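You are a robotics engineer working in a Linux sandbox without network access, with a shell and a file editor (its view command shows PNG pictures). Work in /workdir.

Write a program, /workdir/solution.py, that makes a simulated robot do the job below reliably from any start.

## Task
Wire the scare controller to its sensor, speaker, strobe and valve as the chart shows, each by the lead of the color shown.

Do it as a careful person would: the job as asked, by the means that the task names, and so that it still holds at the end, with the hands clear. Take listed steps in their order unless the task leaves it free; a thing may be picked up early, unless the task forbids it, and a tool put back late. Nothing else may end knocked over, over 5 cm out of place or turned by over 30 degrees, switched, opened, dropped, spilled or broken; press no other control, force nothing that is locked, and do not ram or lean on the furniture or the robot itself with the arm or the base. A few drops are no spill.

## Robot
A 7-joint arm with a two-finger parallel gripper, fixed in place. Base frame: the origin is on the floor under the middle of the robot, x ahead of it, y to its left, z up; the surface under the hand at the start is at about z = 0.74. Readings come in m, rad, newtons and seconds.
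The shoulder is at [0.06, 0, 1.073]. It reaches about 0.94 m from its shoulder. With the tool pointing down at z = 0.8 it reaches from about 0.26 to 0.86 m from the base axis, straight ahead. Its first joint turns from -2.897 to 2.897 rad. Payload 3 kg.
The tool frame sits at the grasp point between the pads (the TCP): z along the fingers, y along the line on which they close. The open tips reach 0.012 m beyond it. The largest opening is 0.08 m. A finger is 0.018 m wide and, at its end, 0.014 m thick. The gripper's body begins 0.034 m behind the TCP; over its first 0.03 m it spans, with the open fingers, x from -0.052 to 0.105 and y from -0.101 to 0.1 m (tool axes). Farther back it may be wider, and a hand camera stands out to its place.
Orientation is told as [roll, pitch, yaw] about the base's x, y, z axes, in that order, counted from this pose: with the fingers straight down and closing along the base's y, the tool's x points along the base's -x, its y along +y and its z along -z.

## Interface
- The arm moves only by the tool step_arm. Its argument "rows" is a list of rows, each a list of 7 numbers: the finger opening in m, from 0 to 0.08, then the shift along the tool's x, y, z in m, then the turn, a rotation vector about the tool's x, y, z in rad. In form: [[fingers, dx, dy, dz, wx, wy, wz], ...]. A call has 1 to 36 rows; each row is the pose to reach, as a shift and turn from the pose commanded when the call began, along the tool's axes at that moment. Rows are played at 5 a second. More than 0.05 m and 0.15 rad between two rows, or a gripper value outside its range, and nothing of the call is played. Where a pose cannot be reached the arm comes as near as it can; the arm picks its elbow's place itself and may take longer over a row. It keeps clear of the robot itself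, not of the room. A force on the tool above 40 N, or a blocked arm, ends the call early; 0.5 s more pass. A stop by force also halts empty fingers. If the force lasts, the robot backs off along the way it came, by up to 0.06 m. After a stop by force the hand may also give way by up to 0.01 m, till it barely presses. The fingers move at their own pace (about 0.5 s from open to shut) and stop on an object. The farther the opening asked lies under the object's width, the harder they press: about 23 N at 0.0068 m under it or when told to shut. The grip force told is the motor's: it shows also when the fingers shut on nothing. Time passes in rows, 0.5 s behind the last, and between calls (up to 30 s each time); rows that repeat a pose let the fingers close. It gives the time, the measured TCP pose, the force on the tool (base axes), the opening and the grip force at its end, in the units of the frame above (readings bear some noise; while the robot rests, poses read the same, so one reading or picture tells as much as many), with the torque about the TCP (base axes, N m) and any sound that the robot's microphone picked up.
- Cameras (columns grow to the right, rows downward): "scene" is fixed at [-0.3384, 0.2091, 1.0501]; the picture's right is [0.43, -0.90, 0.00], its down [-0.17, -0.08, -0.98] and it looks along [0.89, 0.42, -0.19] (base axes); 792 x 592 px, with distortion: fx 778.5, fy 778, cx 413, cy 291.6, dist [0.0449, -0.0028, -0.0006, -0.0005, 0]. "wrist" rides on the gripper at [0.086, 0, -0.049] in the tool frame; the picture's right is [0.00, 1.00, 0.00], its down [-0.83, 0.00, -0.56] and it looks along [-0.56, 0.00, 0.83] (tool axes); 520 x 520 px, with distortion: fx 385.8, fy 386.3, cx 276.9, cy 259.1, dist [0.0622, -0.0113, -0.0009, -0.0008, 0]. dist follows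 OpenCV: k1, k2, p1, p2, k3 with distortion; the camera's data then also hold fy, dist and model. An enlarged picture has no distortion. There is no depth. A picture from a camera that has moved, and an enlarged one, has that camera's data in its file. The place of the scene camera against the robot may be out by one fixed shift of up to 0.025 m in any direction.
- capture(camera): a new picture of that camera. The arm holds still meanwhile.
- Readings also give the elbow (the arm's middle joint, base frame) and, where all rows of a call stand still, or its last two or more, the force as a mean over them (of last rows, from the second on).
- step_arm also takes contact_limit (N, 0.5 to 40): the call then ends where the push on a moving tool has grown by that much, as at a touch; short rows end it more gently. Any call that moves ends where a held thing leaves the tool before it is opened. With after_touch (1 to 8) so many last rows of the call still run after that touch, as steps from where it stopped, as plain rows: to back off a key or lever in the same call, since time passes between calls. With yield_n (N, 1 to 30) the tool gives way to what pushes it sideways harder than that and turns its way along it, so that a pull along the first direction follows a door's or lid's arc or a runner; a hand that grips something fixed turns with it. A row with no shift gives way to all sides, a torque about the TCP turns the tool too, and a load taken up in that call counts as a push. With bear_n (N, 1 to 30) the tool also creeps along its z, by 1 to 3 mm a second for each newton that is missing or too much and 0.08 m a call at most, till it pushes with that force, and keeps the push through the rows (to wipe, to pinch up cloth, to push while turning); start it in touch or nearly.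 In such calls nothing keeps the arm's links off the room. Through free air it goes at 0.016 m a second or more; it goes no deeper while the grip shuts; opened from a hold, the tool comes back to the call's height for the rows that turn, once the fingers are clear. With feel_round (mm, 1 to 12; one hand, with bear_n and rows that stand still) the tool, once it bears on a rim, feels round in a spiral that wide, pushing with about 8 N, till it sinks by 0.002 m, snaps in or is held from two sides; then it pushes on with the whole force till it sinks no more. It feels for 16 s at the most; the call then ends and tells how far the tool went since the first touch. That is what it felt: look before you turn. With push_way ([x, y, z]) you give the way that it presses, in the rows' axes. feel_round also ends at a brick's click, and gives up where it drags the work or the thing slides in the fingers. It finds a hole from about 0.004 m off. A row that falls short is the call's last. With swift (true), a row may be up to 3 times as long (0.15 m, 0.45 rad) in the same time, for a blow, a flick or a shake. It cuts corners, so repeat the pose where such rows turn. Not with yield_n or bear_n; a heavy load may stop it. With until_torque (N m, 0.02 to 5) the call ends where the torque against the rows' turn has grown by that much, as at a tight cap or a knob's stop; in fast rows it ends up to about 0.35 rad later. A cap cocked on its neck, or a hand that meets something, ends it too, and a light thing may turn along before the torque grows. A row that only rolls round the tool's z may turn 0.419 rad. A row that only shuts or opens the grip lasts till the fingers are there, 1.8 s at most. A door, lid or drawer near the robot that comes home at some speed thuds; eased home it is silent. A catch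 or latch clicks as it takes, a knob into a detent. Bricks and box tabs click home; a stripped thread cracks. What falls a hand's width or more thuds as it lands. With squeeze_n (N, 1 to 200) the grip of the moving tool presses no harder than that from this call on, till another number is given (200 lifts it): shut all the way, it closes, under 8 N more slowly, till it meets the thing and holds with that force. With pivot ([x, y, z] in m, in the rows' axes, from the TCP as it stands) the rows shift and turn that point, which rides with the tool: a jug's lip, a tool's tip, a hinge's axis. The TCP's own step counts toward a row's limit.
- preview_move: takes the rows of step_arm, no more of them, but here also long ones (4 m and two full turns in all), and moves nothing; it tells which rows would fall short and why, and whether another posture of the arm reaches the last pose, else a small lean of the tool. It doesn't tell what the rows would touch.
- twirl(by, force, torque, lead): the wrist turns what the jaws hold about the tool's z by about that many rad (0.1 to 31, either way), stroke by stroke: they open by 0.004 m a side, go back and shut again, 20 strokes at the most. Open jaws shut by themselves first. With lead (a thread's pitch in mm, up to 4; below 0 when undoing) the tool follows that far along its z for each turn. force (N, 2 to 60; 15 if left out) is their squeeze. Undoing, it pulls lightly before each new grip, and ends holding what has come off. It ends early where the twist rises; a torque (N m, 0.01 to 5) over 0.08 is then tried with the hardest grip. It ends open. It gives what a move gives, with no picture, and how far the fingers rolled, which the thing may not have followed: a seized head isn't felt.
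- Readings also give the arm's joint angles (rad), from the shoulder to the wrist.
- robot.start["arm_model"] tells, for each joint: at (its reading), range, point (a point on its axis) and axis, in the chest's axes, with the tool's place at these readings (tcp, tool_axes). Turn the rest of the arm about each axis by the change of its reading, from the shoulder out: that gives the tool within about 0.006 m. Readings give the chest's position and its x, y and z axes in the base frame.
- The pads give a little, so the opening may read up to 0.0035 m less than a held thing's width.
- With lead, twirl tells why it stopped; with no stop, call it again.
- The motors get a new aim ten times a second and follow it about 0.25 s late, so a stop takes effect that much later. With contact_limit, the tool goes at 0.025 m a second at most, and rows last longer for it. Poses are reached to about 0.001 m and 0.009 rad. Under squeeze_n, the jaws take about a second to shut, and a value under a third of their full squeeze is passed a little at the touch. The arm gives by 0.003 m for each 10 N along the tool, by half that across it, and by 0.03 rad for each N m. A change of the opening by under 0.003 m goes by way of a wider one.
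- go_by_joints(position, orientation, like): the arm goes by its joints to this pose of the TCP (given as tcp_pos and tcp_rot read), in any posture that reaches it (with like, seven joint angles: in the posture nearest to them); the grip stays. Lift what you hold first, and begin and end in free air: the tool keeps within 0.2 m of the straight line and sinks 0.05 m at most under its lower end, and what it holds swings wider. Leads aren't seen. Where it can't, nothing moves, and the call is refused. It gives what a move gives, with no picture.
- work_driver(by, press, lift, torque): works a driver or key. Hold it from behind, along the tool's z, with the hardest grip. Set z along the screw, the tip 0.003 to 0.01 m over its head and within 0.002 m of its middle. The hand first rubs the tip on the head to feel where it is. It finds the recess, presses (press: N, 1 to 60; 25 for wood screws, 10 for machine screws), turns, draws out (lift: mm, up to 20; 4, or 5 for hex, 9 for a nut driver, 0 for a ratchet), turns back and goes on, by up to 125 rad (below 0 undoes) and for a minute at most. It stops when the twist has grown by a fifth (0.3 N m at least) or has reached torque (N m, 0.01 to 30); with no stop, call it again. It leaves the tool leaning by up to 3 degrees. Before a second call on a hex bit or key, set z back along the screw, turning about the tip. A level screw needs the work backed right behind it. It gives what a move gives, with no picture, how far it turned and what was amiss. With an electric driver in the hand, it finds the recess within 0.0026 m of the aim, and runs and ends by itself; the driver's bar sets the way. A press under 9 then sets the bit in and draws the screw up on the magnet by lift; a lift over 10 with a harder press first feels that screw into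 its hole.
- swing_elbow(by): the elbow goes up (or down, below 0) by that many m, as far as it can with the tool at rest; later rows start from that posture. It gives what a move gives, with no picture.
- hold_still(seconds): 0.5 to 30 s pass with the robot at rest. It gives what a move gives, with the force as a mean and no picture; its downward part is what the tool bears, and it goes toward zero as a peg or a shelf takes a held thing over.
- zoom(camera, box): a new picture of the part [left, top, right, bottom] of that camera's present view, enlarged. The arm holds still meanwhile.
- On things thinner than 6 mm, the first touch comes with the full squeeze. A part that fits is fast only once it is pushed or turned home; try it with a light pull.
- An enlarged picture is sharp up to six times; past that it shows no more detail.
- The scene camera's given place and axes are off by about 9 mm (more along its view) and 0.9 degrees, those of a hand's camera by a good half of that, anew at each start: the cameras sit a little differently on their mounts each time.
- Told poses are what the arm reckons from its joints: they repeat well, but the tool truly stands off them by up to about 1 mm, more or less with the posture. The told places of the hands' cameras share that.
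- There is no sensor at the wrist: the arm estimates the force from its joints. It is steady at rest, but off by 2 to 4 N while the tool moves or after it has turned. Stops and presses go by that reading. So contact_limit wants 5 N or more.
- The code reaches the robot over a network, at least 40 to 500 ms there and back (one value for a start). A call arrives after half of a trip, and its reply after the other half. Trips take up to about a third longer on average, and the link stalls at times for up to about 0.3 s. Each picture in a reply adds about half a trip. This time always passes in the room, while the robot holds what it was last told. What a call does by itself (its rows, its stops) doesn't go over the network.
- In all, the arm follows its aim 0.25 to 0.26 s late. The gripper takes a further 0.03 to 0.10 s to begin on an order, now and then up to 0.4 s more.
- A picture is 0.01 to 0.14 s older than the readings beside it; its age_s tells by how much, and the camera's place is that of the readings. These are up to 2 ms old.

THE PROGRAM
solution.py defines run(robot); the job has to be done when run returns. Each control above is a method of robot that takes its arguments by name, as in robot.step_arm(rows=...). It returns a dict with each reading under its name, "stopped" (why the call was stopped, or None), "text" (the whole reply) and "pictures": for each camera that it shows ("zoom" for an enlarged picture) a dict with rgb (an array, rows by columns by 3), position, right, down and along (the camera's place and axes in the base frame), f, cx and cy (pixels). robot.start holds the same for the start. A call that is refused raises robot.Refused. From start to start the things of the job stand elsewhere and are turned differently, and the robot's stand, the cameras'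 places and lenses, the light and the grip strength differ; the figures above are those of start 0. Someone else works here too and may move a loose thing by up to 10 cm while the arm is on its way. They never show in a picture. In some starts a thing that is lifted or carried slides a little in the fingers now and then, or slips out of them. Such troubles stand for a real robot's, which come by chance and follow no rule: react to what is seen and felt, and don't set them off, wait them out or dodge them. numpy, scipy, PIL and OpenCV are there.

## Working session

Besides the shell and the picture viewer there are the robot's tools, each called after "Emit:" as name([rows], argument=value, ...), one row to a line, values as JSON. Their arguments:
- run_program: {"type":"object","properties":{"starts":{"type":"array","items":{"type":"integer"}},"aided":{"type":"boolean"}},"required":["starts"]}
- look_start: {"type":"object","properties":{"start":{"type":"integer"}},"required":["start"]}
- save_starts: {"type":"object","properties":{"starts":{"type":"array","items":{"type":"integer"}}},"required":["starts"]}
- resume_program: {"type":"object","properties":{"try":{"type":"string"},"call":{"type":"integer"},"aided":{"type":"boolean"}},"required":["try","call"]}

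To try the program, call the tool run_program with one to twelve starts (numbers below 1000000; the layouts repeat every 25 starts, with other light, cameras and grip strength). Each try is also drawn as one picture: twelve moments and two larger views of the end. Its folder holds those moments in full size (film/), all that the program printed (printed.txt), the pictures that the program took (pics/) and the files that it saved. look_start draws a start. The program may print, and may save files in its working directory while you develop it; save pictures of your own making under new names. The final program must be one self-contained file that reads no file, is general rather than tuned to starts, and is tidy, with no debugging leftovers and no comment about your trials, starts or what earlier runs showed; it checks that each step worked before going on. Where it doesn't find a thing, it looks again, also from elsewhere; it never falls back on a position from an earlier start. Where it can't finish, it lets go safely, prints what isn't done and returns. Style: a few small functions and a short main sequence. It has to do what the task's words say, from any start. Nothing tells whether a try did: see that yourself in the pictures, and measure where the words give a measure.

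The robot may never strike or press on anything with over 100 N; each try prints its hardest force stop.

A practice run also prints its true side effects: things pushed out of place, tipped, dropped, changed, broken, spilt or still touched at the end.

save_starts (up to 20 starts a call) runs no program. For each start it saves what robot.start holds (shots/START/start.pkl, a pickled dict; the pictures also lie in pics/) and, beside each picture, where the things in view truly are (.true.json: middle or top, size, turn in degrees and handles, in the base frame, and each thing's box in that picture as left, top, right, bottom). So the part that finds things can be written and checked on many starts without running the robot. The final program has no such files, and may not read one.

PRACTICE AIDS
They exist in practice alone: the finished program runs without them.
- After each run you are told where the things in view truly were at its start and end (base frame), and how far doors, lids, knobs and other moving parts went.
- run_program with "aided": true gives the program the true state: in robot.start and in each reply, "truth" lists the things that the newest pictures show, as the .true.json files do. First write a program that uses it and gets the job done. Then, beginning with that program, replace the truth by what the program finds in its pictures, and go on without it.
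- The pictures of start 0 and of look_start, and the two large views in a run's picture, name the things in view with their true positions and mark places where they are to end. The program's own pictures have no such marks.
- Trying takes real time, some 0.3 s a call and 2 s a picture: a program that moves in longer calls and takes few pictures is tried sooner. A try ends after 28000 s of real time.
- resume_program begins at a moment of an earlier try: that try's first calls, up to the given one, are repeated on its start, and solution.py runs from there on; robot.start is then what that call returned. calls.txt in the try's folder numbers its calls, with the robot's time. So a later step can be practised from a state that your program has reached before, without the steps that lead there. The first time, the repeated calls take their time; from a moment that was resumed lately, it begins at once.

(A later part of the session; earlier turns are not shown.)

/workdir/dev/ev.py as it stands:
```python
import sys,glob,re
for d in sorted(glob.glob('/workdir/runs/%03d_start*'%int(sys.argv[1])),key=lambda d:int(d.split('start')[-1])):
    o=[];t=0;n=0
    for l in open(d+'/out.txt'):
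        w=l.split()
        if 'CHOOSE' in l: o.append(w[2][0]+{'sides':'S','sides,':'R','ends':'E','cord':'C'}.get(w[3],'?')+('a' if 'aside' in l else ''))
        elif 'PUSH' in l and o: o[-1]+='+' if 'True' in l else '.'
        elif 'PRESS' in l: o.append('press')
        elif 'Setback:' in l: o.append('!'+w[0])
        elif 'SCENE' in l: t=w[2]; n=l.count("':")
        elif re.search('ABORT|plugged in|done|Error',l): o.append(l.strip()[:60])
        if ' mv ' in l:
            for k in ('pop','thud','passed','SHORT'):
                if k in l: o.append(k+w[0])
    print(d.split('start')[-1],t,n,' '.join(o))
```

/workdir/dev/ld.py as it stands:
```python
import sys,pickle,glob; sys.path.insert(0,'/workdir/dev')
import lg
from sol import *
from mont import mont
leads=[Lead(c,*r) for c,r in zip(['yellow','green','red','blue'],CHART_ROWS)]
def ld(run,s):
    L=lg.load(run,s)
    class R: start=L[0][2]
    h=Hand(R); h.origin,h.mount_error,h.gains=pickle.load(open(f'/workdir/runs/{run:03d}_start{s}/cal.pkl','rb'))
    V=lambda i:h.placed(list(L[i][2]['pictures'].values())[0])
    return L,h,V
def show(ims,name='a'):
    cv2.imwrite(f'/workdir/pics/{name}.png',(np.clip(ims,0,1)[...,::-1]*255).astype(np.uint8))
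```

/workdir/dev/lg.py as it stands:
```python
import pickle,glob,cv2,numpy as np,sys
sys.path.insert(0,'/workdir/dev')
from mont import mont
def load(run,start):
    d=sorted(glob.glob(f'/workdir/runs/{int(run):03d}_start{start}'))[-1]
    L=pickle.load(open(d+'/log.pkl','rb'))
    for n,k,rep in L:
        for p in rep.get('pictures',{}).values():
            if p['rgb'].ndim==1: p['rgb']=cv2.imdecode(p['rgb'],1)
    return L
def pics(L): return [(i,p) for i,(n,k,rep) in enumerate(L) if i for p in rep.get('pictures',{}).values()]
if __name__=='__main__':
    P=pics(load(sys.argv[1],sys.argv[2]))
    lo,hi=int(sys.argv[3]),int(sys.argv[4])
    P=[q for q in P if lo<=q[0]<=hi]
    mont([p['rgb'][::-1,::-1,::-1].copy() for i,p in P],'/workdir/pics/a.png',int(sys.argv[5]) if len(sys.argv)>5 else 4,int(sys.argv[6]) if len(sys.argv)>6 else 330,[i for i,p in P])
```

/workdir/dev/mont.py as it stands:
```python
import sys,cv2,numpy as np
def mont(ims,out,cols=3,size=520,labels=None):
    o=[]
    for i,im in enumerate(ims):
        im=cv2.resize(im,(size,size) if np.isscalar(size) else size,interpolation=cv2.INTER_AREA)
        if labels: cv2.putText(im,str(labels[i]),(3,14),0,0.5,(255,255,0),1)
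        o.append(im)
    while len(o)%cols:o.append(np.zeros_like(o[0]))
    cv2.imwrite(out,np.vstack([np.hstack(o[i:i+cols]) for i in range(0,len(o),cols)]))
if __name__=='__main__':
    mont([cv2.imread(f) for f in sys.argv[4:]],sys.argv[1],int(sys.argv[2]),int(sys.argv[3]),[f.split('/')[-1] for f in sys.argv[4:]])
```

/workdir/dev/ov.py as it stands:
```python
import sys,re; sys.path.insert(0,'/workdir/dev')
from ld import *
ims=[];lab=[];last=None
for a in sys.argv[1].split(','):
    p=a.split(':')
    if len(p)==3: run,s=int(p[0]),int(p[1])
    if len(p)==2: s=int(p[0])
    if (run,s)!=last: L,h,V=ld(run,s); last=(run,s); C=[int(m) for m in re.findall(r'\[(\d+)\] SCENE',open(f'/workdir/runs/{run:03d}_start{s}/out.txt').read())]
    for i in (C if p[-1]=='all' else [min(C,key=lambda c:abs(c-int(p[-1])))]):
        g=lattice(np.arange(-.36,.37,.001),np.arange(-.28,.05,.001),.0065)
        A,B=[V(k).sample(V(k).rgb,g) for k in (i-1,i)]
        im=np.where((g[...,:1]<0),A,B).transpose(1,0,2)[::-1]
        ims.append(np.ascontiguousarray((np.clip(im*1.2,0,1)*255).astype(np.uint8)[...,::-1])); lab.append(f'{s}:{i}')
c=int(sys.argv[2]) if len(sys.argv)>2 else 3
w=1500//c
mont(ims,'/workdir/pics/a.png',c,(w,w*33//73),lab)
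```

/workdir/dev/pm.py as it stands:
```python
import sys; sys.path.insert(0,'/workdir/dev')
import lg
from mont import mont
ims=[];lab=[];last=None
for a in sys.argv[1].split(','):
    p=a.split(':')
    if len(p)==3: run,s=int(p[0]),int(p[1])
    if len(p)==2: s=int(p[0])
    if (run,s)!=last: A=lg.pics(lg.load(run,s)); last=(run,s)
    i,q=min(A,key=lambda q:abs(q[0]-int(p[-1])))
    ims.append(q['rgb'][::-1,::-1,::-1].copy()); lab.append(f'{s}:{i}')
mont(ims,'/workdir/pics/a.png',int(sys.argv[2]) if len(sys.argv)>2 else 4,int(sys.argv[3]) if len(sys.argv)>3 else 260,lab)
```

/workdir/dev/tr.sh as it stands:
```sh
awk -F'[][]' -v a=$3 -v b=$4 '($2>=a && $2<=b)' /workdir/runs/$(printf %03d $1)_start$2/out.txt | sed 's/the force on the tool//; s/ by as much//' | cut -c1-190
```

Emit:
run_program(starts=[6,10,14,15,16,17,18,19,20,21,22,23])

```text
start 6: the program ran to its end; ended at 600 s after 308 calls; force stops 0; side effects: none; picture: runs/017_start6/film.png
truly, at the start (base frame, m): yellow lead middle [0.226, 0.599, 0.743]; yellow plug middle [0.044, 0.6, 0.746], turned -10.0 degrees; yellow plug middle [0.408, 0.617, 0.746], turned 40.0 degrees; green lead middle [0.409, 0.558, 0.743]; green plug middle [0.229, 0.529, 0.749], turned 97.0 degrees; green plug middle [0.591, 0.565, 0.746], turned -72.0 degrees; red lead middle [0.409, 0.438, 0.743]; red plug middle [0.23, 0.412, 0.746], turned 5.0 degrees; red plug middle [0.588, 0.463, 0.746], turned -11.0 degrees; blue lead middle [0.279, 0.529, 0.743]; blue plug middle [0.099, 0.544, 0.746], turned 13.0 degrees; blue plug middle [0.459, 0.515, 0.746], turned -8.0 degrees
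truly, at the end (base frame, m): yellow lead middle [0.16, 0.541, 0.759]; yellow plug middle [0.07, 0.629, 0.776], turned 66.0 degrees; yellow plug middle [0.255, 0.629, 0.776], turned 161.0 degrees; green lead middle [0.383, 0.539, 0.758]; green plug middle [0.295, 0.629, 0.776], turned 138.0 degrees; green plug middle [0.465, 0.629, 0.776], turned -78.0 degrees; red lead middle [0.247, 0.538, 0.76]; red plug middle [0.165, 0.627, 0.776], turned 95.0 degrees; red plug middle [0.335, 0.627, 0.776], turned -103.0 degrees; blue lead middle [0.469, 0.541, 0.758]; blue plug middle [0.375, 0.627, 0.776], turned 152.0 degrees; blue plug middle [0.56, 0.627, 0.776], turned -47.0 degrees; wiring chart middle [0.371, 0.93, 0.873], turned 7.0 degrees

start 10: the program ran to its end; ended at 578 s after 312 calls; force stops 1, the hardest at 40 N; side effects: none; picture: runs/017_start10/film.png
truly, at the start (base frame, m): yellow lead middle [0.144, 0.515, 0.743]; yellow plug middle [-0.039, 0.524, 0.746], turned -110.0 degrees; yellow plug middle [0.326, 0.497, 0.747], turned -7.0 degrees; green lead middle [0.261, 0.622, 0.744]; green plug middle [0.081, 0.655, 0.747], turned -18.0 degrees; green plug middle [0.443, 0.608, 0.746], turned 153.0 degrees; red lead middle [0.269, 0.506, 0.743]; red plug middle [0.089, 0.498, 0.746], turned 1.0 degrees; red plug middle [0.45, 0.514, 0.746], turned -25.0 degrees; blue lead middle [0.189, 0.64, 0.743]; blue plug middle [0.013, 0.598, 0.746], turned 174.0 degrees; blue plug middle [0.365, 0.679, 0.746], turned -136.0 degrees; knurled bezel middle [-0.22, 0.545, 0.753], turned 90.0 degrees; scrap tray middle [-0.105, 0.62, 0.752], turned 0.0 degrees
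truly, at the end (base frame, m): yellow lead middle [0.109, 0.591, 0.759]; yellow plug middle [0.02, 0.679, 0.776], turned 121.0 degrees; yellow plug middle [0.205, 0.679, 0.776], turned 84.0 degrees; green lead middle [0.332, 0.588, 0.763]; green plug middle [0.245, 0.679, 0.776], turned 69.0 degrees; green plug middle [0.415, 0.679, 0.776], turned -57.0 degrees; red lead middle [0.196, 0.589, 0.759]; red plug middle [0.115, 0.677, 0.776], turned 122.0 degrees; red plug middle [0.285, 0.677, 0.776], turned -117.0 degrees; blue lead middle [0.42, 0.591, 0.759]; blue plug middle [0.325, 0.677, 0.776], turned 106.0 degrees; blue plug middle [0.51, 0.677, 0.776], turned -16.0 degrees; wiring chart middle [0.343, 0.917, 0.873], turned 2.0 degrees

start 14: the program ran to its end; ended at 488 s after 251 calls; force stops 0; side effects: none; picture: runs/017_start14/film.png
truly, at the start (base frame, m): yellow lead middle [0.178, 0.412, 0.743]; yellow plug middle [-0.004, 0.395, 0.746], turned -17.0 degrees; yellow plug middle [0.36, 0.43, 0.746], turned 13.0 degrees; green lead middle [0.367, 0.542, 0.743]; green plug middle [0.186, 0.512, 0.747], turned 12.0 degrees; green plug middle [0.548, 0.57, 0.746], turned 103.0 degrees; red lead middle [0.265, 0.377, 0.743]; red plug middle [0.084, 0.362, 0.746], turned 2.0 degrees; red plug middle [0.445, 0.392, 0.746], turned -15.0 degrees; blue lead middle [0.273, 0.503, 0.743]; blue plug middle [0.096, 0.534, 0.746], turned -7.0 degrees; blue plug middle [0.451, 0.469, 0.746], turned -2.0 degrees
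truly, at the end (base frame, m): yellow lead middle [0.109, 0.491, 0.759]; yellow plug middle [0.02, 0.579, 0.776], turned 149.0 degrees; yellow plug middle [0.205, 0.579, 0.776], turned -39.0 degrees; green lead middle [0.333, 0.489, 0.759]; green plug middle [0.245, 0.579, 0.776], turned 150.0 degrees; green plug middle [0.415, 0.579, 0.776], turned -92.0 degrees; red lead middle [0.196, 0.488, 0.76]; red plug middle [0.115, 0.577, 0.776], turned 121.0 degrees; red plug middle [0.285, 0.577, 0.776], turned 16.0 degrees; blue lead middle [0.42, 0.491, 0.758]; blue plug middle [0.325, 0.577, 0.776], turned 106.0 degrees; blue plug middle [0.51, 0.577, 0.776], turned -65.0 degrees; wiring chart middle [0.395, 0.864, 0.873], turned -2.0 degrees

start 15: the program ran to its end; ended at 517 s after 275 calls; force stops 0; side effects: none; picture: runs/017_start15/film.png
truly, at the start (base frame, m): yellow lead middle [0.151, 0.439, 0.743]; yellow plug middle [-0.03, 0.464, 0.746], turned -28.0 degrees; yellow plug middle [0.332, 0.412, 0.746], turned -16.0 degrees; green lead middle [0.338, 0.583, 0.743]; green plug middle [0.158, 0.551, 0.747], turned 10.0 degrees; green plug middle [0.518, 0.616, 0.746], turned 35.0 degrees; red lead middle [0.276, 0.453, 0.744]; red plug middle [0.098, 0.422, 0.746], turned -4.0 degrees; red plug middle [0.454, 0.48, 0.746], turned 34.0 degrees; blue lead middle [0.224, 0.552, 0.743]; blue plug middle [0.045, 0.577, 0.746], turned 7.0 degrees; blue plug middle [0.403, 0.527, 0.746], turned 1.0 degrees; scrap tray middle [-0.155, 0.57, 0.752], turned 0.0 degrees
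truly, at the end (base frame, m): yellow lead middle [0.059, 0.541, 0.761]; yellow plug middle [-0.03, 0.629, 0.776], turned 115.0 degrees; yellow plug middle [0.155, 0.629, 0.776], turned -23.0 degrees; green lead middle [0.282, 0.539, 0.757]; green plug middle [0.195, 0.629, 0.776], turned 158.0 degrees; green plug middle [0.365, 0.629, 0.776], turned -77.0 degrees; red lead middle [0.146, 0.539, 0.759]; red plug middle [0.065, 0.627, 0.776], turned 162.0 degrees; red plug middle [0.235, 0.627, 0.776], turned -79.0 degrees; blue lead middle [0.37, 0.541, 0.757]; blue plug middle [0.275, 0.627, 0.776], turned 106.0 degrees; blue plug middle [0.46, 0.627, 0.776], turned -57.0 degrees; wiring chart middle [0.286, 0.936, 0.873], turned -1.0 degrees

start 16: the program ran to its end; ended at 686 s after 325 calls; force stops 0; side effects: none; picture: runs/017_start16/film.png
truly, at the start (base frame, m): yellow lead middle [0.274, 0.395, 0.743]; yellow plug middle [0.091, 0.383, 0.746], turned -19.0 degrees; yellow plug middle [0.457, 0.407, 0.746], turned 12.0 degrees; green lead middle [0.233, 0.521, 0.743]; green plug middle [0.05, 0.511, 0.746], turned 13.0 degrees; green plug middle [0.415, 0.537, 0.746], turned 29.0 degrees; red lead middle [0.444, 0.489, 0.744]; red plug middle [0.271, 0.537, 0.747], turned -23.0 degrees; red plug middle [0.623, 0.464, 0.746], turned -58.0 degrees; blue lead middle [0.328, 0.504, 0.743]; blue plug middle [0.152, 0.461, 0.746], turned 35.0 degrees; blue plug middle [0.503, 0.548, 0.746], turned 15.0 degrees
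truly, at the end (base frame, m): yellow lead middle [0.159, 0.491, 0.761]; yellow plug middle [0.07, 0.579, 0.776], turned 125.0 degrees; yellow plug middle [0.255, 0.579, 0.776], turned -7.0 degrees; green lead middle [0.383, 0.49, 0.757]; green plug middle [0.295, 0.579, 0.776], turned 138.0 degrees; green plug middle [0.465, 0.579, 0.776], turned -76.0 degrees; red lead middle [0.247, 0.488, 0.758]; red plug middle [0.165, 0.577, 0.776], turned 112.0 degrees; red plug middle [0.335, 0.577, 0.776], turned -98.0 degrees; blue lead middle [0.471, 0.491, 0.76]; blue plug middle [0.375, 0.577, 0.776], turned 121.0 degrees; blue plug middle [0.56, 0.577, 0.776], turned -43.0 degrees; wiring chart middle [0.387, 0.848, 0.873], turned 20.0 degrees

start 17: the program ran to its end; ended at 636 s after 331 calls; force stops 0; side effects: none; picture: runs/017_start17/film.png
truly, at the start (base frame, m): yellow lead middle [0.184, 0.58, 0.743]; yellow plug middle [0.001, 0.562, 0.746], turned -18.0 degrees; yellow plug middle [0.366, 0.597, 0.746], turned 12.0 degrees; green lead middle [0.292, 0.621, 0.743]; green plug middle [0.11, 0.61, 0.746], turned 12.0 degrees; green plug middle [0.475, 0.632, 0.746], turned 21.0 degrees; red lead middle [0.27, 0.459, 0.743]; red plug middle [0.09, 0.452, 0.746], turned -1.0 degrees; red plug middle [0.451, 0.467, 0.746], turned -17.0 degrees; blue lead middle [0.218, 0.527, 0.743]; blue plug middle [0.037, 0.528, 0.746], turned 17.0 degrees; blue plug middle [0.399, 0.526, 0.746], turned 3.0 degrees
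truly, at the end (base frame, m): yellow lead middle [0.112, 0.541, 0.758]; yellow plug middle [0.02, 0.629, 0.776], turned 142.0 degrees; green lead middle [0.333, 0.54, 0.757]; green plug middle [0.245, 0.629, 0.776], turned 163.0 degrees; green plug middle [0.415, 0.629, 0.776], turned -68.0 degrees; red lead middle [0.196, 0.538, 0.76]; red plug middle [0.115, 0.627, 0.776], turned 144.0 degrees; red plug middle [0.285, 0.627, 0.776], turned -77.0 degrees; blue lead middle [0.42, 0.54, 0.76]; blue plug middle [0.325, 0.627, 0.776], turned 85.0 degrees; blue plug middle [0.509, 0.627, 0.776], turned -116.0 degrees; wiring chart middle [0.248, 0.931, 0.873], turned -21.0 degrees

start 18: the program ran to its end; ended at 489 s after 266 calls; force stops 0; side effects: none; picture: runs/017_start18/film.png
truly, at the start (base frame, m): yellow lead middle [0.259, 0.494, 0.743]; yellow plug middle [0.078, 0.471, 0.746], turned -95.0 degrees; yellow plug middle [0.441, 0.517, 0.746], turned 55.0 degrees; green lead middle [0.395, 0.641, 0.743]; green plug middle [0.216, 0.68, 0.746], turned -3.0 degrees; green plug middle [0.574, 0.603, 0.746], turned 6.0 degrees; red lead middle [0.401, 0.502, 0.743]; red plug middle [0.222, 0.504, 0.747], turned -9.0 degrees; red plug middle [0.582, 0.514, 0.746], turned 74.0 degrees; blue lead middle [0.249, 0.545, 0.743]; blue plug middle [0.071, 0.515, 0.746], turned 27.0 degrees; blue plug middle [0.428, 0.574, 0.746], turned 13.0 degrees
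truly, at the end (base frame, m): yellow lead middle [0.159, 0.59, 0.762]; yellow plug middle [0.07, 0.679, 0.776], turned -173.0 degrees; yellow plug middle [0.255, 0.679, 0.776], turned -29.0 degrees; green lead middle [0.383, 0.59, 0.758]; green plug middle [0.295, 0.679, 0.776], turned -158.0 degrees; green plug middle [0.465, 0.679, 0.776], turned -21.0 degrees; red lead middle [0.246, 0.588, 0.76]; red plug middle [0.165, 0.677, 0.776], turned -86.0 degrees; red plug middle [0.335, 0.677, 0.776], turned 47.0 degrees; blue lead middle [0.47, 0.591, 0.76]; blue plug middle [0.375, 0.677, 0.776], turned -168.0 degrees; blue plug middle [0.56, 0.677, 0.776], turned -47.0 degrees; wiring chart middle [0.273, 0.962, 0.873], turned -15.0 degrees

start 19: the program ran to its end; ended at 489 s after 249 calls; force stops 0; side effects: none; picture: runs/017_start19/film.png
truly, at the start (base frame, m): yellow lead middle [0.267, 0.49, 0.744]; yellow plug middle [0.086, 0.472, 0.746], turned -77.0 degrees; yellow plug middle [0.447, 0.509, 0.746], turned 78.0 degrees; green lead middle [0.347, 0.595, 0.743]; green plug middle [0.17, 0.619, 0.746], turned -1.0 degrees; green plug middle [0.518, 0.535, 0.746], turned -8.0 degrees; red lead middle [0.334, 0.484, 0.743]; red plug middle [0.154, 0.491, 0.746], turned -10.0 degrees; red plug middle [0.514, 0.483, 0.746], turned -11.0 degrees; blue lead middle [0.281, 0.575, 0.744]; blue plug middle [0.101, 0.56, 0.746], turned 141.0 degrees; blue plug middle [0.461, 0.596, 0.747], turned 7.0 degrees
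truly, at the end (base frame, m): yellow lead middle [0.16, 0.591, 0.758]; yellow plug middle [0.07, 0.679, 0.776], turned 102.0 degrees; yellow plug middle [0.255, 0.679, 0.776], turned -66.0 degrees; green lead middle [0.383, 0.59, 0.757]; green plug middle [0.295, 0.679, 0.776], turned 64.0 degrees; green plug middle [0.465, 0.679, 0.776], turned -80.0 degrees; red lead middle [0.247, 0.588, 0.759]; red plug middle [0.165, 0.677, 0.776], turned 68.0 degrees; red plug middle [0.335, 0.677, 0.776], turned -39.0 degrees; blue lead middle [0.47, 0.59, 0.76]; blue plug middle [0.375, 0.677, 0.776], turned 87.0 degrees; blue plug middle [0.56, 0.677, 0.776], turned -70.0 degrees; wiring chart middle [0.372, 0.951, 0.873], turned 9.0 degrees

start 20: the program ran to its end; ended at 616 s after 340 calls; force stops 0; side effects: none; picture: runs/017_start20/film.png
truly, at the start (base frame, m): yellow lead middle [0.196, 0.483, 0.743]; yellow plug middle [0.014, 0.486, 0.746], turned -32.0 degrees; yellow plug middle [0.379, 0.496, 0.746], turned 22.0 degrees; green lead middle [0.339, 0.546, 0.743]; green plug middle [0.156, 0.546, 0.746], turned 9.0 degrees; green plug middle [0.522, 0.546, 0.746], turned 18.0 degrees; red lead middle [0.274, 0.452, 0.743]; red plug middle [0.093, 0.438, 0.746], turned 4.0 degrees; red plug middle [0.454, 0.465, 0.746], turned -15.0 degrees; blue lead middle [0.308, 0.602, 0.743]; blue plug middle [0.127, 0.594, 0.746], turned 20.0 degrees; blue plug middle [0.489, 0.61, 0.746], turned 6.0 degrees; scrap tray middle [-0.105, 0.57, 0.752], turned 0.0 degrees
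truly, at the end (base frame, m): yellow lead middle [0.11, 0.541, 0.759]; yellow plug middle [0.02, 0.629, 0.776], turned 111.0 degrees; yellow plug middle [0.205, 0.629, 0.776], turned -108.0 degrees; green lead middle [0.333, 0.539, 0.758]; green plug middle [0.245, 0.629, 0.776], turned 116.0 degrees; green plug middle [0.415, 0.629, 0.776], turned -130.0 degrees; red lead middle [0.197, 0.538, 0.76]; red plug middle [0.115, 0.627, 0.776], turned 128.0 degrees; red plug middle [0.285, 0.627, 0.776], turned -58.0 degrees; blue lead middle [0.42, 0.541, 0.757]; blue plug middle [0.325, 0.627, 0.776], turned 99.0 degrees; blue plug middle [0.51, 0.627, 0.776], turned -84.0 degrees; wiring chart middle [0.252, 0.935, 0.873], turned -9.0 degrees

start 21: the program ran to its end; ended at 855 s after 398 calls; force stops 0; side effects: sb red lead a on the floor; sb red lead b on the floor; picture: runs/017_start21/film.png
truly, at the start (base frame, m): yellow lead middle [0.184, 0.509, 0.743]; yellow plug middle [0.004, 0.529, 0.746], turned 1.0 degrees; yellow plug middle [0.364, 0.49, 0.746], turned -8.0 degrees; green lead middle [0.222, 0.624, 0.743]; green plug middle [0.039, 0.619, 0.746], turned 10.0 degrees; green plug middle [0.405, 0.629, 0.746], turned 20.0 degrees; red lead middle [0.356, 0.545, 0.743]; red plug middle [0.175, 0.547, 0.746], turned -4.0 degrees; red plug middle [0.536, 0.543, 0.746], turned -20.0 degrees; blue lead middle [0.271, 0.495, 0.744]; blue plug middle [0.097, 0.532, 0.746], turned 21.0 degrees; blue plug middle [0.446, 0.461, 0.746], turned -71.0 degrees; knurled bezel middle [-0.22, 0.495, 0.753], turned 90.0 degrees; scrap tray middle [-0.105, 0.57, 0.752], turned 0.0 degrees
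truly, at the end (base frame, m): yellow lead middle [0.282, 0.446, 0.743]; yellow plug middle [0.1, 0.426, 0.746], turned 51.0 degrees; yellow plug middle [0.464, 0.461, 0.746], turned -168.0 degrees; green lead middle [0.347, 0.551, 0.763]; green plug middle [0.245, 0.629, 0.776], turned 156.0 degrees; green plug middle [0.415, 0.629, 0.776], turned 0.0 degrees; red lead middle [0.333, 0.166, 0.004]; red plug middle [0.32, 0.346, 0.006], turned 1.0 degrees; blue lead middle [0.401, 0.551, 0.757]; blue plug middle [0.324, 0.627, 0.776], turned 3.0 degrees; blue plug middle [0.509, 0.627, 0.776], turned -167.0 degrees

start 22: the program ran to its end; ended at 582 s after 292 calls; force stops 0; side effects: none; picture: runs/017_start22/film.png
truly, at the start (base frame, m): yellow lead middle [0.306, 0.607, 0.744]; yellow plug middle [0.125, 0.597, 0.746], turned 20.0 degrees; yellow plug middle [0.488, 0.617, 0.746], turned 90.0 degrees; green lead middle [0.173, 0.626, 0.744]; green plug middle [-0.01, 0.613, 0.746], turned -2.0 degrees; green plug middle [0.354, 0.646, 0.747], turned 8.0 degrees; red lead middle [0.245, 0.49, 0.743]; red plug middle [0.065, 0.484, 0.746], turned -1.0 degrees; red plug middle [0.426, 0.497, 0.746], turned -17.0 degrees; blue lead middle [0.303, 0.616, 0.743]; blue plug middle [0.129, 0.659, 0.746], turned -17.0 degrees; blue plug middle [0.475, 0.564, 0.746], turned -22.0 degrees; scrap tray middle [-0.155, 0.62, 0.752], turned 0.0 degrees
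truly, at the end (base frame, m): yellow lead middle [0.06, 0.591, 0.758]; yellow plug middle [-0.03, 0.679, 0.776], turned 70.0 degrees; yellow plug middle [0.155, 0.679, 0.776], turned -17.0 degrees; green lead middle [0.283, 0.589, 0.758]; green plug middle [0.195, 0.679, 0.776], turned 122.0 degrees; green plug middle [0.365, 0.679, 0.776], turned -19.0 degrees; red lead middle [0.147, 0.588, 0.76]; red plug middle [0.065, 0.677, 0.776], turned 122.0 degrees; red plug middle [0.235, 0.677, 0.776], turned -32.0 degrees; blue lead middle [0.37, 0.591, 0.758]; blue plug middle [0.275, 0.677, 0.776], turned 112.0 degrees; blue plug middle [0.46, 0.677, 0.776], turned -54.0 degrees; wiring chart middle [0.228, 0.965, 0.873], turned -2.0 degrees

start 23: the program ran to its end; ended at 671 s after 324 calls; force stops 0; side effects: none; picture: runs/017_start23/film.png
truly, at the start (base frame, m): yellow lead middle [0.449, 0.522, 0.743]; yellow plug middle [0.275, 0.58, 0.746], turned -67.0 degrees; yellow plug middle [0.622, 0.464, 0.746], turned -16.0 degrees; green lead middle [0.487, 0.543, 0.744]; green plug middle [0.306, 0.521, 0.747], turned 8.0 degrees; green plug middle [0.667, 0.576, 0.746], turned 90.0 degrees; red lead middle [0.294, 0.478, 0.744]; red plug middle [0.118, 0.435, 0.746], turned -172.0 degrees; red plug middle [0.467, 0.529, 0.747], turned 16.0 degrees; blue lead middle [0.297, 0.485, 0.743]; blue plug middle [0.123, 0.509, 0.746], turned -25.0 degrees; blue plug middle [0.472, 0.452, 0.746], turned -28.0 degrees
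truly, at the end (base frame, m): yellow lead middle [0.21, 0.491, 0.758]; yellow plug middle [0.12, 0.579, 0.776], turned -95.0 degrees; yellow plug middle [0.305, 0.579, 0.776], turned -108.0 degrees; green lead middle [0.433, 0.49, 0.757]; green plug middle [0.345, 0.579, 0.776], turned 88.0 degrees; green plug middle [0.515, 0.579, 0.776], turned -108.0 degrees; red lead middle [0.297, 0.488, 0.76]; red plug middle [0.215, 0.577, 0.776], turned 121.0 degrees; red plug middle [0.385, 0.577, 0.776], turned -48.0 degrees; blue lead middle [0.521, 0.49, 0.761]; blue plug middle [0.425, 0.577, 0.776], turned -78.0 degrees; blue plug middle [0.61, 0.577, 0.776], turned -41.0 degrees; wiring chart middle [0.451, 0.889, 0.873], turned -10.0 degrees
```

```bash
cd /workdir/dev && python3 ev.py 17; grep -h GAPS ../runs/017*/out.txt
```

```text
6 t=582 8 gSa gEa bSa bSa yE yE yS+ yS+ bS+ bS+ gS+ gS+ rS+ rS+ [308] All four leads are plugged in.
10 t=563 8 gEa gEa gSa bE passed[80] ![80] bE bE bS+ bS+ rE yS+ yS+ rS+ rS+ gS+ gS+ [312] All four leads are plugged in.
14 t=471 8 gEa gEa bE bS+ bS+ gS+ gS+ yS+ yS+ rS+ rS+ [251] All four leads are plugged in.
15 t=502 8 gEa gSa bE bS+ bS+ gS+ gE gS+ rS+ rS+ yS+ yS+ [275] All four leads are plugged in.
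16 t=666 8 rSa rEa rSa bSa bEa gE gE gS+ gS+ bS+ bS+ rS+ rS+ yS+ yS+ [325] All four leads are plugged in.
17 t=619 8 bSa bSa bSa yEa ySa gE gE gS+ gS+ yS+ yS+ bS+ bS+ rS+ rS+ [331] All four leads are plugged in.
18 t=474 8 bSa gE gE gS+ gS+ bS+ bS+ rS+ rE rS+ yS+ yS+ [266] All four leads are plugged in.
19 t=471 8 bSa bSa gE gS+ gS+ bS+ bS+ yS+ yS+ rS+ rS+ [249] All four leads are plugged in.
20 t=601 8 ySa ySa gEa gSa bE bE bS+ bS+ yS+ yS+ gS+ gS+ rS+ rS+ [340] All four leads are plugged in.
21 t=853 4 bSa ySa ySa rEa rSa gEa gEa gSa bS+ bS ![230] bS ![255] bE thud[286] thud[287] bS+ gS+ gR gS+ [398] ABORT
22 t=564 8 yEa yEa gEa gSa bE bS+ bS+ yS+ yS+ gS+ gS+ rS+ rS+ [292] All four leads are plugged in.
23 t=651 8 rSa rEa bSa bSa gEa gEa yE yS+ yS+ gS+ gS+ bS+ bS+ rS+ rS+ [324] All four leads are plugged in.
[312] GAPS {'SENSOR': 0.1, 'STROBE': 0.0, 'TRIG': -0.1, 'AUDIO': -0.1, 'OUT 1': -0.1, 'OUT 2': 0.4, 'SPEAKER': 0.4, 'VALVE': 0.0}
[251] GAPS {'SENSOR': -0.1, 'STROBE': -0.2, 'TRIG': -0.1, 'AUDIO': 0.2, 'OUT 1': 0.1, 'OUT 2': 0.0, 'SPEAKER': 0.0, 'VALVE': 0.3}
[275] GAPS {'SENSOR': -0.1, 'STROBE': -0.4, 'TRIG': -0.6, 'AUDIO': 0.7, 'OUT 1': 0.4, 'OUT 2': 0.4, 'SPEAKER': 0.6, 'VALVE': 0.8}
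[325] GAPS {'SENSOR': 0.4, 'STROBE': 0.7, 'TRIG': 0.3, 'AUDIO': 0.5, 'OUT 1': 0.6, 'OUT 2': 0.5, 'SPEAKER': 0.7, 'VALVE': 0.4}
[331] GAPS {'SENSOR': -0.1, 'STROBE': -0.1, 'TRIG': -0.2, 'AUDIO': -0.2, 'OUT 1': 0.1, 'OUT 2': 0.1, 'SPEAKER': -0.3, 'VALVE': 0.5}
[266] GAPS {'SENSOR': 0.0, 'STROBE': 0.1, 'TRIG': 0.1, 'AUDIO': 0.1, 'OUT 1': 0.2, 'OUT 2': 0.1, 'SPEAKER': 0.0, 'VALVE': 0.4}
[249] GAPS {'SENSOR': 0.0, 'STROBE': 0.4, 'TRIG': 0.3, 'AUDIO': 0.4, 'OUT 1': 0.1, 'OUT 2': 0.7, 'SPEAKER': 0.6, 'VALVE': 0.7}
[340] GAPS {'SENSOR': 0.1, 'STROBE': -0.2, 'TRIG': -0.1, 'AUDIO': 0.1, 'OUT 1': 0.2, 'OUT 2': 0.4, 'SPEAKER': 0.1, 'VALVE': 0.2}
[292] GAPS {'SENSOR': 0.6, 'STROBE': 0.4, 'TRIG': 0.2, 'AUDIO': 0.2, 'OUT 1': 0.4, 'OUT 2': 0.5, 'SPEAKER': 0.2, 'VALVE': 0.4}
[324] GAPS {'SENSOR': 0.1, 'STROBE': 0.2, 'TRIG': 0.2, 'AUDIO': 0.3, 'OUT 1': 0.4, 'OUT 2': 0.3, 'SPEAKER': 0.1, 'VALVE': 0.1}
[308] GAPS {'SENSOR': 0.0, 'STROBE': 0.0, 'TRIG': 0.1, 'AUDIO': 0.0, 'OUT 1': -0.1, 'OUT 2': -0.2, 'SPEAKER': 0.2, 'VALVE': -0.1}
```

```bash
cd /workdir/dev; sh tr.sh 17 10 76 84; sh tr.sh 17 21 196 292 | grep -v "w 0.08" | cut -c1-150; python3 ov.py 17:21:all 4
```

```text
[77] SCENE t=129 y(-304,-166,180) y(57,-201,-10) g(-213,-213,180) g(151,-213,0) r(-211,-192,180) r(149,-161,20) b(-253,-92,-170) b(100,-11,10) {}
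[77] CHOOSE blue ends [100. -19.  22.] yaw 92 cost -2.23 room [1, 1, 2, 1]
[78]    mv [100.  -18.9 110.6] yaw 92  F [-0.2, -0.4, -3.4] w 0.0395  
[79]   fit blue [100.3  -9.8   5.1] hd 13 d [ 0.5  1.2 -1.4] [17.2  0.6  2.6]
[80]    mv [100.9 -14.1  51.6] yaw 87 row 5:  passed its limit at  F [-2.4, 1.0, -3.0] w 0.0395  
[80] Setback: stopped in row 5:  passed its limit at 40 N (the readings are from after the stop); the commanded pose is now the measured one
[81]    mv [100.6 -14.2  51.7] yaw 87  F [-2.9, 0.5, -3.2] w 0.0495  
[82]    mv [100.6 -14.2  64.1] yaw 87  F [-2.1, 0.4, -2.6] w 0.0495  
[83]    mv [100.8 -14.8 108.8] yaw 87  F [-1.1, -0.8, -3.3] w 0.0495  
[84]    mv [ -10.9 -250.8  479.1] yaw 90  F [-2.2, 0.0, -1.5] w 0.0795  
[196]    mv [ 154.1 -168.6   42.1] yaw -32  F [-3.4, -2.9, 2.5] w 0.0242  
[197]    mv [ 154.  -168.6   31.2] yaw -32  F [1.0, -0.9, 0.6] w 0.0242  
[198]    mv [ 154.2 -168.5   18.1] yaw -32 row 12:  changed  F [1.0, 0.5, 2.4] w 0.0242  
[199]    mv [ 154.2 -168.6   18.3] yaw -32  F [0.7, 0.6, 1.6] w 0.0242  
[200]    mv [ 154.1 -168.7   18.4] yaw -32  F [0.9, 0.4, 1.2] w 0.012  
[201]    mv [ 141.6 -160.3   79.8] yaw -32  F [0.6, 0.7, -0.2] w 0.012  
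[202]    mv [245.4 -76.2  80.4] yaw 90  F [2.7, 3.7, -2.1] w 0.012  
[203]    mv [244.5 -45.8  47.8] yaw 90  F [3.0, 2.4, -1.6] w 0.012  
[204]   fit blue [244.3 -41.1  35.3] hd 91 d [-0.   0.2 -0.6] [-0.4  1.4  0.4]
[205]    mv [244.9 -33.4  48. ] yaw 90  F [-1.4, -0.1, -2.2] w 0.012  
[206]    mv [245.9 -34.4  48.3] yaw 90  F [0.0, -0.9, 0.1] w 0.012  
[207]    mv [245.2 -33.5  49.2] yaw 90  F [-0.3, 0.2, 0.0] w 0.012  
[208]    mv [244.7 -15.3  47.7] yaw 89 row 18:  changed  F [1.3, -0.8, -2.8] w 0.012 snap 
[208] PUSH True [-0.5  2.7 -0.7]
[209]    mv [244.6 -15.2  48.5] yaw 89  F [0.9, 1.3, 0.5] w 0.0221  
[210]    mv [245.1 -15.2  60.5] yaw 89  F [1.0, 1.8, -1.4] w 0.022  
[211]    mv [244.6 -15.4 109.9] yaw 89  F [2.0, 0.7, -0.1] w 0.0221  
[212]    mv [  -9.9 -251.7  478. ] yaw 90  F [1.2, 0.5, -0.6] w 0.0797  
[215] SCENE t=448 y(196,-187,0) y(-166,-213,180) g(-189,-166,-170) g(157,-199,-30) r(-43,-230,-110) b(-12,-149,180) {'VALVE': 0}
[216]    mv [ -79.8 -308.5  460. ] yaw 90  F [1.3, 0.2, -0.7] w 0.0797  
[219] SCENE t=456 y(-166,-213,180) y(196,-188,0) g(-188,-167,-170) g(157,-200,-30) r(-52,-221,90) r(-48,-178,80) b(-12,-150,180) {'VALVE': 0}
[219] CHOOSE blue sides [  -7. -150.   16.] yaw 180 cost -0.23 OUT 2 [3, 2, 1, 2]
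[220]    mv [  -6.5 -150.4  109.2] yaw -180  F [2.7, 2.2, -0.4] w 0.0241  
[221]   fit blue [ -13.4 -150.6    4.2] hd -180 d [ 1.4  0.6 -2.3] [-1.1  0.4  0.3]
[222]    mv [  -9.  -151.1   41.7] yaw -180  F [0.9, 1.5, 2.6] w 0.0241  
[223]    mv [  -7.9 -150.7   31.9] yaw -180  F [1.5, -0.9, -1.6] w 0.0241  
[224]    mv [  -8.4 -149.9   17.6] yaw -180  F [0.3, 1.0, 4.7] w 0.0241  
[225]    mv [  -8.3 -150.    18.2] yaw -180  F [0.1, 1.6, -0.5] w 0.0241  
[226]    mv [  -8.3 -150.1   18.2] yaw -180  F [0.4, 2.1, -1.4] w 0.012  
[227]    mv [   6.2 -150.4   80.3] yaw -180  F [-0.3, 0.5, -1.8] w 0.012  
[228]    mv [ 60.7 -75.6  80.1] yaw 90  F [-1.4, 0.0, 0.2] w 0.012  
[229]    mv [ 59.1 -46.4  47.7] yaw 90  F [-2.5, 0.3, 1.0] w 0.012  
[230] Setback: the blue plug isn't where it was expected
[231]    mv [  58.9 -139.8   47.8] yaw 90  F [1.4, 1.1, -1.9] w 0.012  
[232]    mv [  58.6 -139.5   21.7] yaw 90 row 21:  changed  F [-1.8, -3.0, 3.0] w 0.012  
[233]    mv [  59.1 -139.6   22. ] yaw 90  F [-0.4, -2.2, 0.8] w 0.012  
[234]    mv [  59.1 -139.7   22.1] yaw 90  F [0.0, -1.7, -0.3] w 0.0221  
[235]    mv [  59.7 -139.8   33.7] yaw 90  F [-0.5, -1.1, -0.5] w 0.0221  
[236]    mv [  58.7 -140.1  110.1] yaw 90  F [-0.9, 0.5, -0.8] w 0.0221  
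[237]    mv [ -11.  -250.9  477.9] yaw 90  F [-0.4, -0.1, 1.2] w 0.0797  
[240] SCENE t=509 y(196,-188,0) y(-166,-213,180) g(-170,-163,-160) g(165,-199,-40) r(126,-219,50) b(45,-130,110) {'VALVE': 0}
[241]    mv [ -80.3 -308.   460.3] yaw 90  F [1.6, 0.1, 0.9] w 0.0797  
[244] SCENE t=516 y(-166,-213,180) y(197,-187,0) g(-170,-162,-160) g(165,-197,-40) r(57,-252,50) r(74,-221,60) b(46,-130,110) {'VALVE': 0}
[244] CHOOSE blue sides [  48. -135.   16.] yaw 110 cost -0.37 OUT 2 [4, 3, 1, 3]
[245]    mv [  47.1 -136.   109.1] yaw 110  F [0.7, -0.2, -0.2] w 0.0244  
[246]   fit blue [  43.9 -130.     6.4] hd 108 d [ 0.8  2.  -0.1] [ 1.1 -0.7 -2.1]
[247]    mv [  45.3 -134.6   42.2] yaw 108  F [0.4, -2.8, -0.3] w 0.0244  
[248]    mv [  45.3 -134.    31.5] yaw 108  F [-0.8, 1.5, -0.6] w 0.0244  
[249]    mv [  45.5 -135.1   18.1] yaw 108 row 12:  changed  F [0.7, 0.0, 2.1] w 0.0244  
[250]    mv [  45.5 -135.2   18.2] yaw 108  F [0.9, 0.6, 1.4] w 0.0244  
[251]    mv [  45.5 -135.2   18.3] yaw 108  F [0.7, 0.7, 0.9] w 0.0123  
[252]    mv [  50.3 -149.1   80.6] yaw 108  F [0.8, 0.6, -0.5] w 0.0123  
[253]    mv [ 59.5 -76.3  80.1] yaw 90  F [-0.3, 0.6, 0.0] w 0.012  
[254]    mv [ 60.  -47.2  47.1] yaw 90  F [1.7, 0.3, 1.2] w 0.012  
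[255] Setback: the blue plug isn't where it was expected
[256]    mv [  60.3 -139.4   48.1] yaw 90  F [-2.3, 0.0, -0.5] w 0.012  
[257]    mv [  60.3 -139.    18.8] yaw 90 row 24:  changed  F [1.0, -0.3, 3.2] w 0.012  
[258]    mv [  60.1 -140.5   19.2] yaw 90  F [1.6, 1.0, 1.8] w 0.012  
[259]    mv [  60.1 -140.5   19.2] yaw 90  F [1.9, 1.0, 0.2] w 0.0221  
[260]    mv [  60.3 -140.2   30.7] yaw 90  F [1.2, -0.3, -1.3] w 0.0221  
[261]    mv [  60.4 -140.3  110.5] yaw 90  F [0.2, -0.2, -1.1] w 0.0221  
[262]    mv [  -9.9 -249.5  477.7] yaw 90  F [0.6, 0.1, -0.6] w 0.0798  
[264] SCENE t=565 y(-166,-213,180) g(-169,-160,-160) g(165,-200,-30) r(166,-232,40) r(135,-256,30) b(48,-122,110) {'VALVE': 0}
[265]    mv [ -79.6 -308.5  460.2] yaw 90  F [0.8, -0.3, -0.2] w 0.0798  
[267] SCENE t=571 y(-165,-213,180) y(197,-188,0) g(-169,-160,-160) g(168,-202,-30) r(97,-228,60) r(73,-259,40) b(48,-122,110) {}
[268]    mv [  60.3 -369.3  430.4] yaw 90  F [-0.5, 0.5, -0.5] w 0.0798  
[271] SCENE t=578 y(-167,-212,180) y(196,-187,0) g(167,-200,-30) g(-169,-160,-160) r(263,-245,-120) b(47,-120,110) {'VALVE': 0}
[271] CHOOSE blue ends [  53. -120.   22.] yaw -160 cost 0.68 room [3, 2, 1, 2]
[272]    mv [  53.7 -119.1  110.4] yaw -160  F [0.6, 0.0, -1.4] w 0.0398  
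[273]   fit blue [  45.5 -124.9    6.2] hd 105 d [-1.9  3.4 -0.3] [17.  -0.1 -5.5]
[274]    mv [  50.9 -124.2   48.3] yaw -166  F [2.0, -0.6, -1.4] w 0.0398  
[275]    mv [  50.3 -123.2   38.1] yaw -166  F [0.4, 0.6, 0.5] w 0.0398  
[276]    mv [  49.9 -123.9   23.7] yaw -165  F [0.2, 0.6, 1.7] w 0.0398  
[277]    mv [  49.9 -123.9   24.9] yaw -166  F [-0.3, -0.4, 1.4] w 0.0399  
[278]    mv [  49.9 -124.1   24.8] yaw -166  F [0.0, -1.1, 0.9] w 0.0249  
[279]    mv [  50.1 -123.5   60. ] yaw -166  F [-0.7, 0.5, -1.0] w 0.0249  
[280]    mv [  51.1 -121.1   59.6] yaw -110  F [-0.9, 0.3, 1.6] w 0.0248  
[281]    mv [  53.1 -121.    51.3] yaw -110  F [-2.5, -1.0, 2.5] w 0.0248  
[282]    mv [  50.9 -120.5   40.2] yaw -110  F [0.1, -0.2, -1.2] w 0.0248  
[283]    mv [  52.2 -120.8   25.3] yaw -110  F [1.1, 1.3, -0.4] w 0.0248  
[284]    mv [  52.2 -120.9   25.4] yaw -110  F [0.7, 1.6, -0.4] w 0.0349  
[285]    mv [  52.3 -121.2   37.3] yaw -110  F [1.2, 0.8, -1.8] w 0.0349  
[286]    mv [  51.9 -121.4  109.6] yaw -110  F [0.0, 1.0, -0.4] w 0.0349 thud, thud 
[287]    mv [  -9.7 -250.9  478.7] yaw 90  F [1.6, 2.2, -1.3] w 0.0798 thud 
[289] SCENE t=619 y(-163,-214,-170) y(200,-191,0) g(-168,-159,-170) g(176,-205,-40) b(52,-121,130) {'VALVE': 0}
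[290]    mv [ -80.7 -308.   459.8] yaw 90  F [1.6, 2.1, -0.8] w 0.0798  
[292] SCENE t=624 y(-163,-213,180) y(200,-192,0) g(-168,-159,-170) g(175,-206,-40) b(52,-122,130) {'VALVE': 0}
```

View /workdir/pics/a.png

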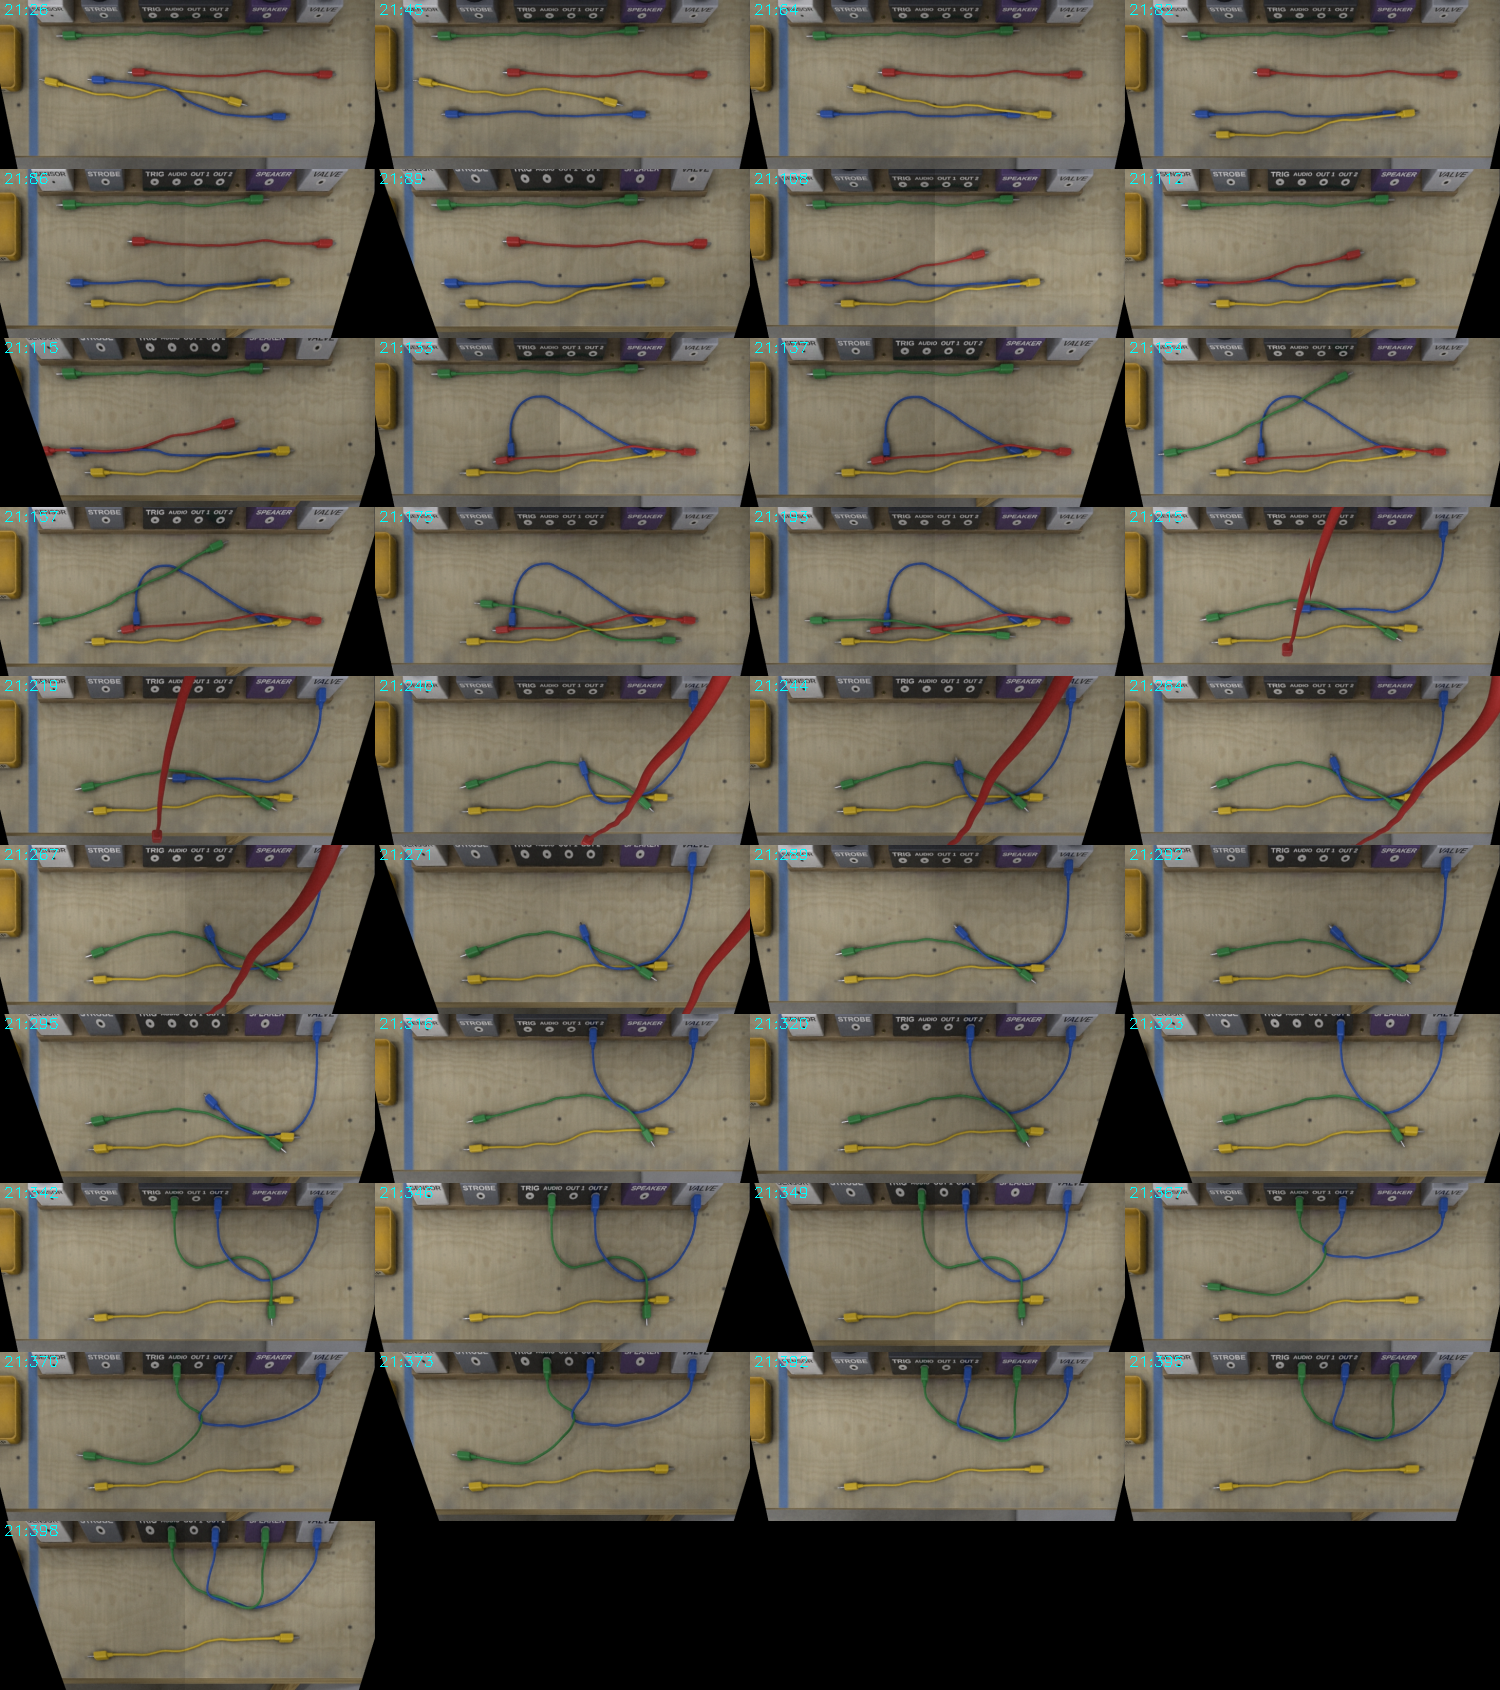

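```bash
cd /workdir/dev && sh tr.sh 17 21 190 196; python3 pm.py 17:21:195,204,215,221,230,246,255,273 4 380; ls ../runs/017_start21/film
```

```text
[190]    mv [  -8.5 -250.6  477.8] yaw 90  F [-1.2, -1.0, 0.1] w 0.0799  
[193] SCENE t=399 y(-170,-213,180) y(190,-176,10) g(-230,-172,180) g(132,-201,0) r(250,-171,0) r(-113,-191,-170) b(-93,-170,-90) b(157,-171,-30) {}
[193] CHOOSE blue sides [ 153. -168.   16.] yaw -30 cost 0.94 VALVE [2, 1, 2, 3]
[194]    mv [ 152.5 -169.2  109.7] yaw -30  F [-3.5, -3.3, 1.9] w 0.0242  
[195]   fit blue [ 158.3 -171.     5.4] hd -32 d [ 1.1  0.7 -1.1] [ 2.1  1.  -1.9]
[196]    mv [ 154.1 -168.6   42.1] yaw -32  F [-3.4, -2.9, 2.5] w 0.0242  
00_0s.png
01_32s.png
02_61s.png
03_104s.png
04_151s.png
05_214s.png
06_267s.png
07_367s.png
08_507s.png
09_665s.png
10_740s.png
11_855s.png
```

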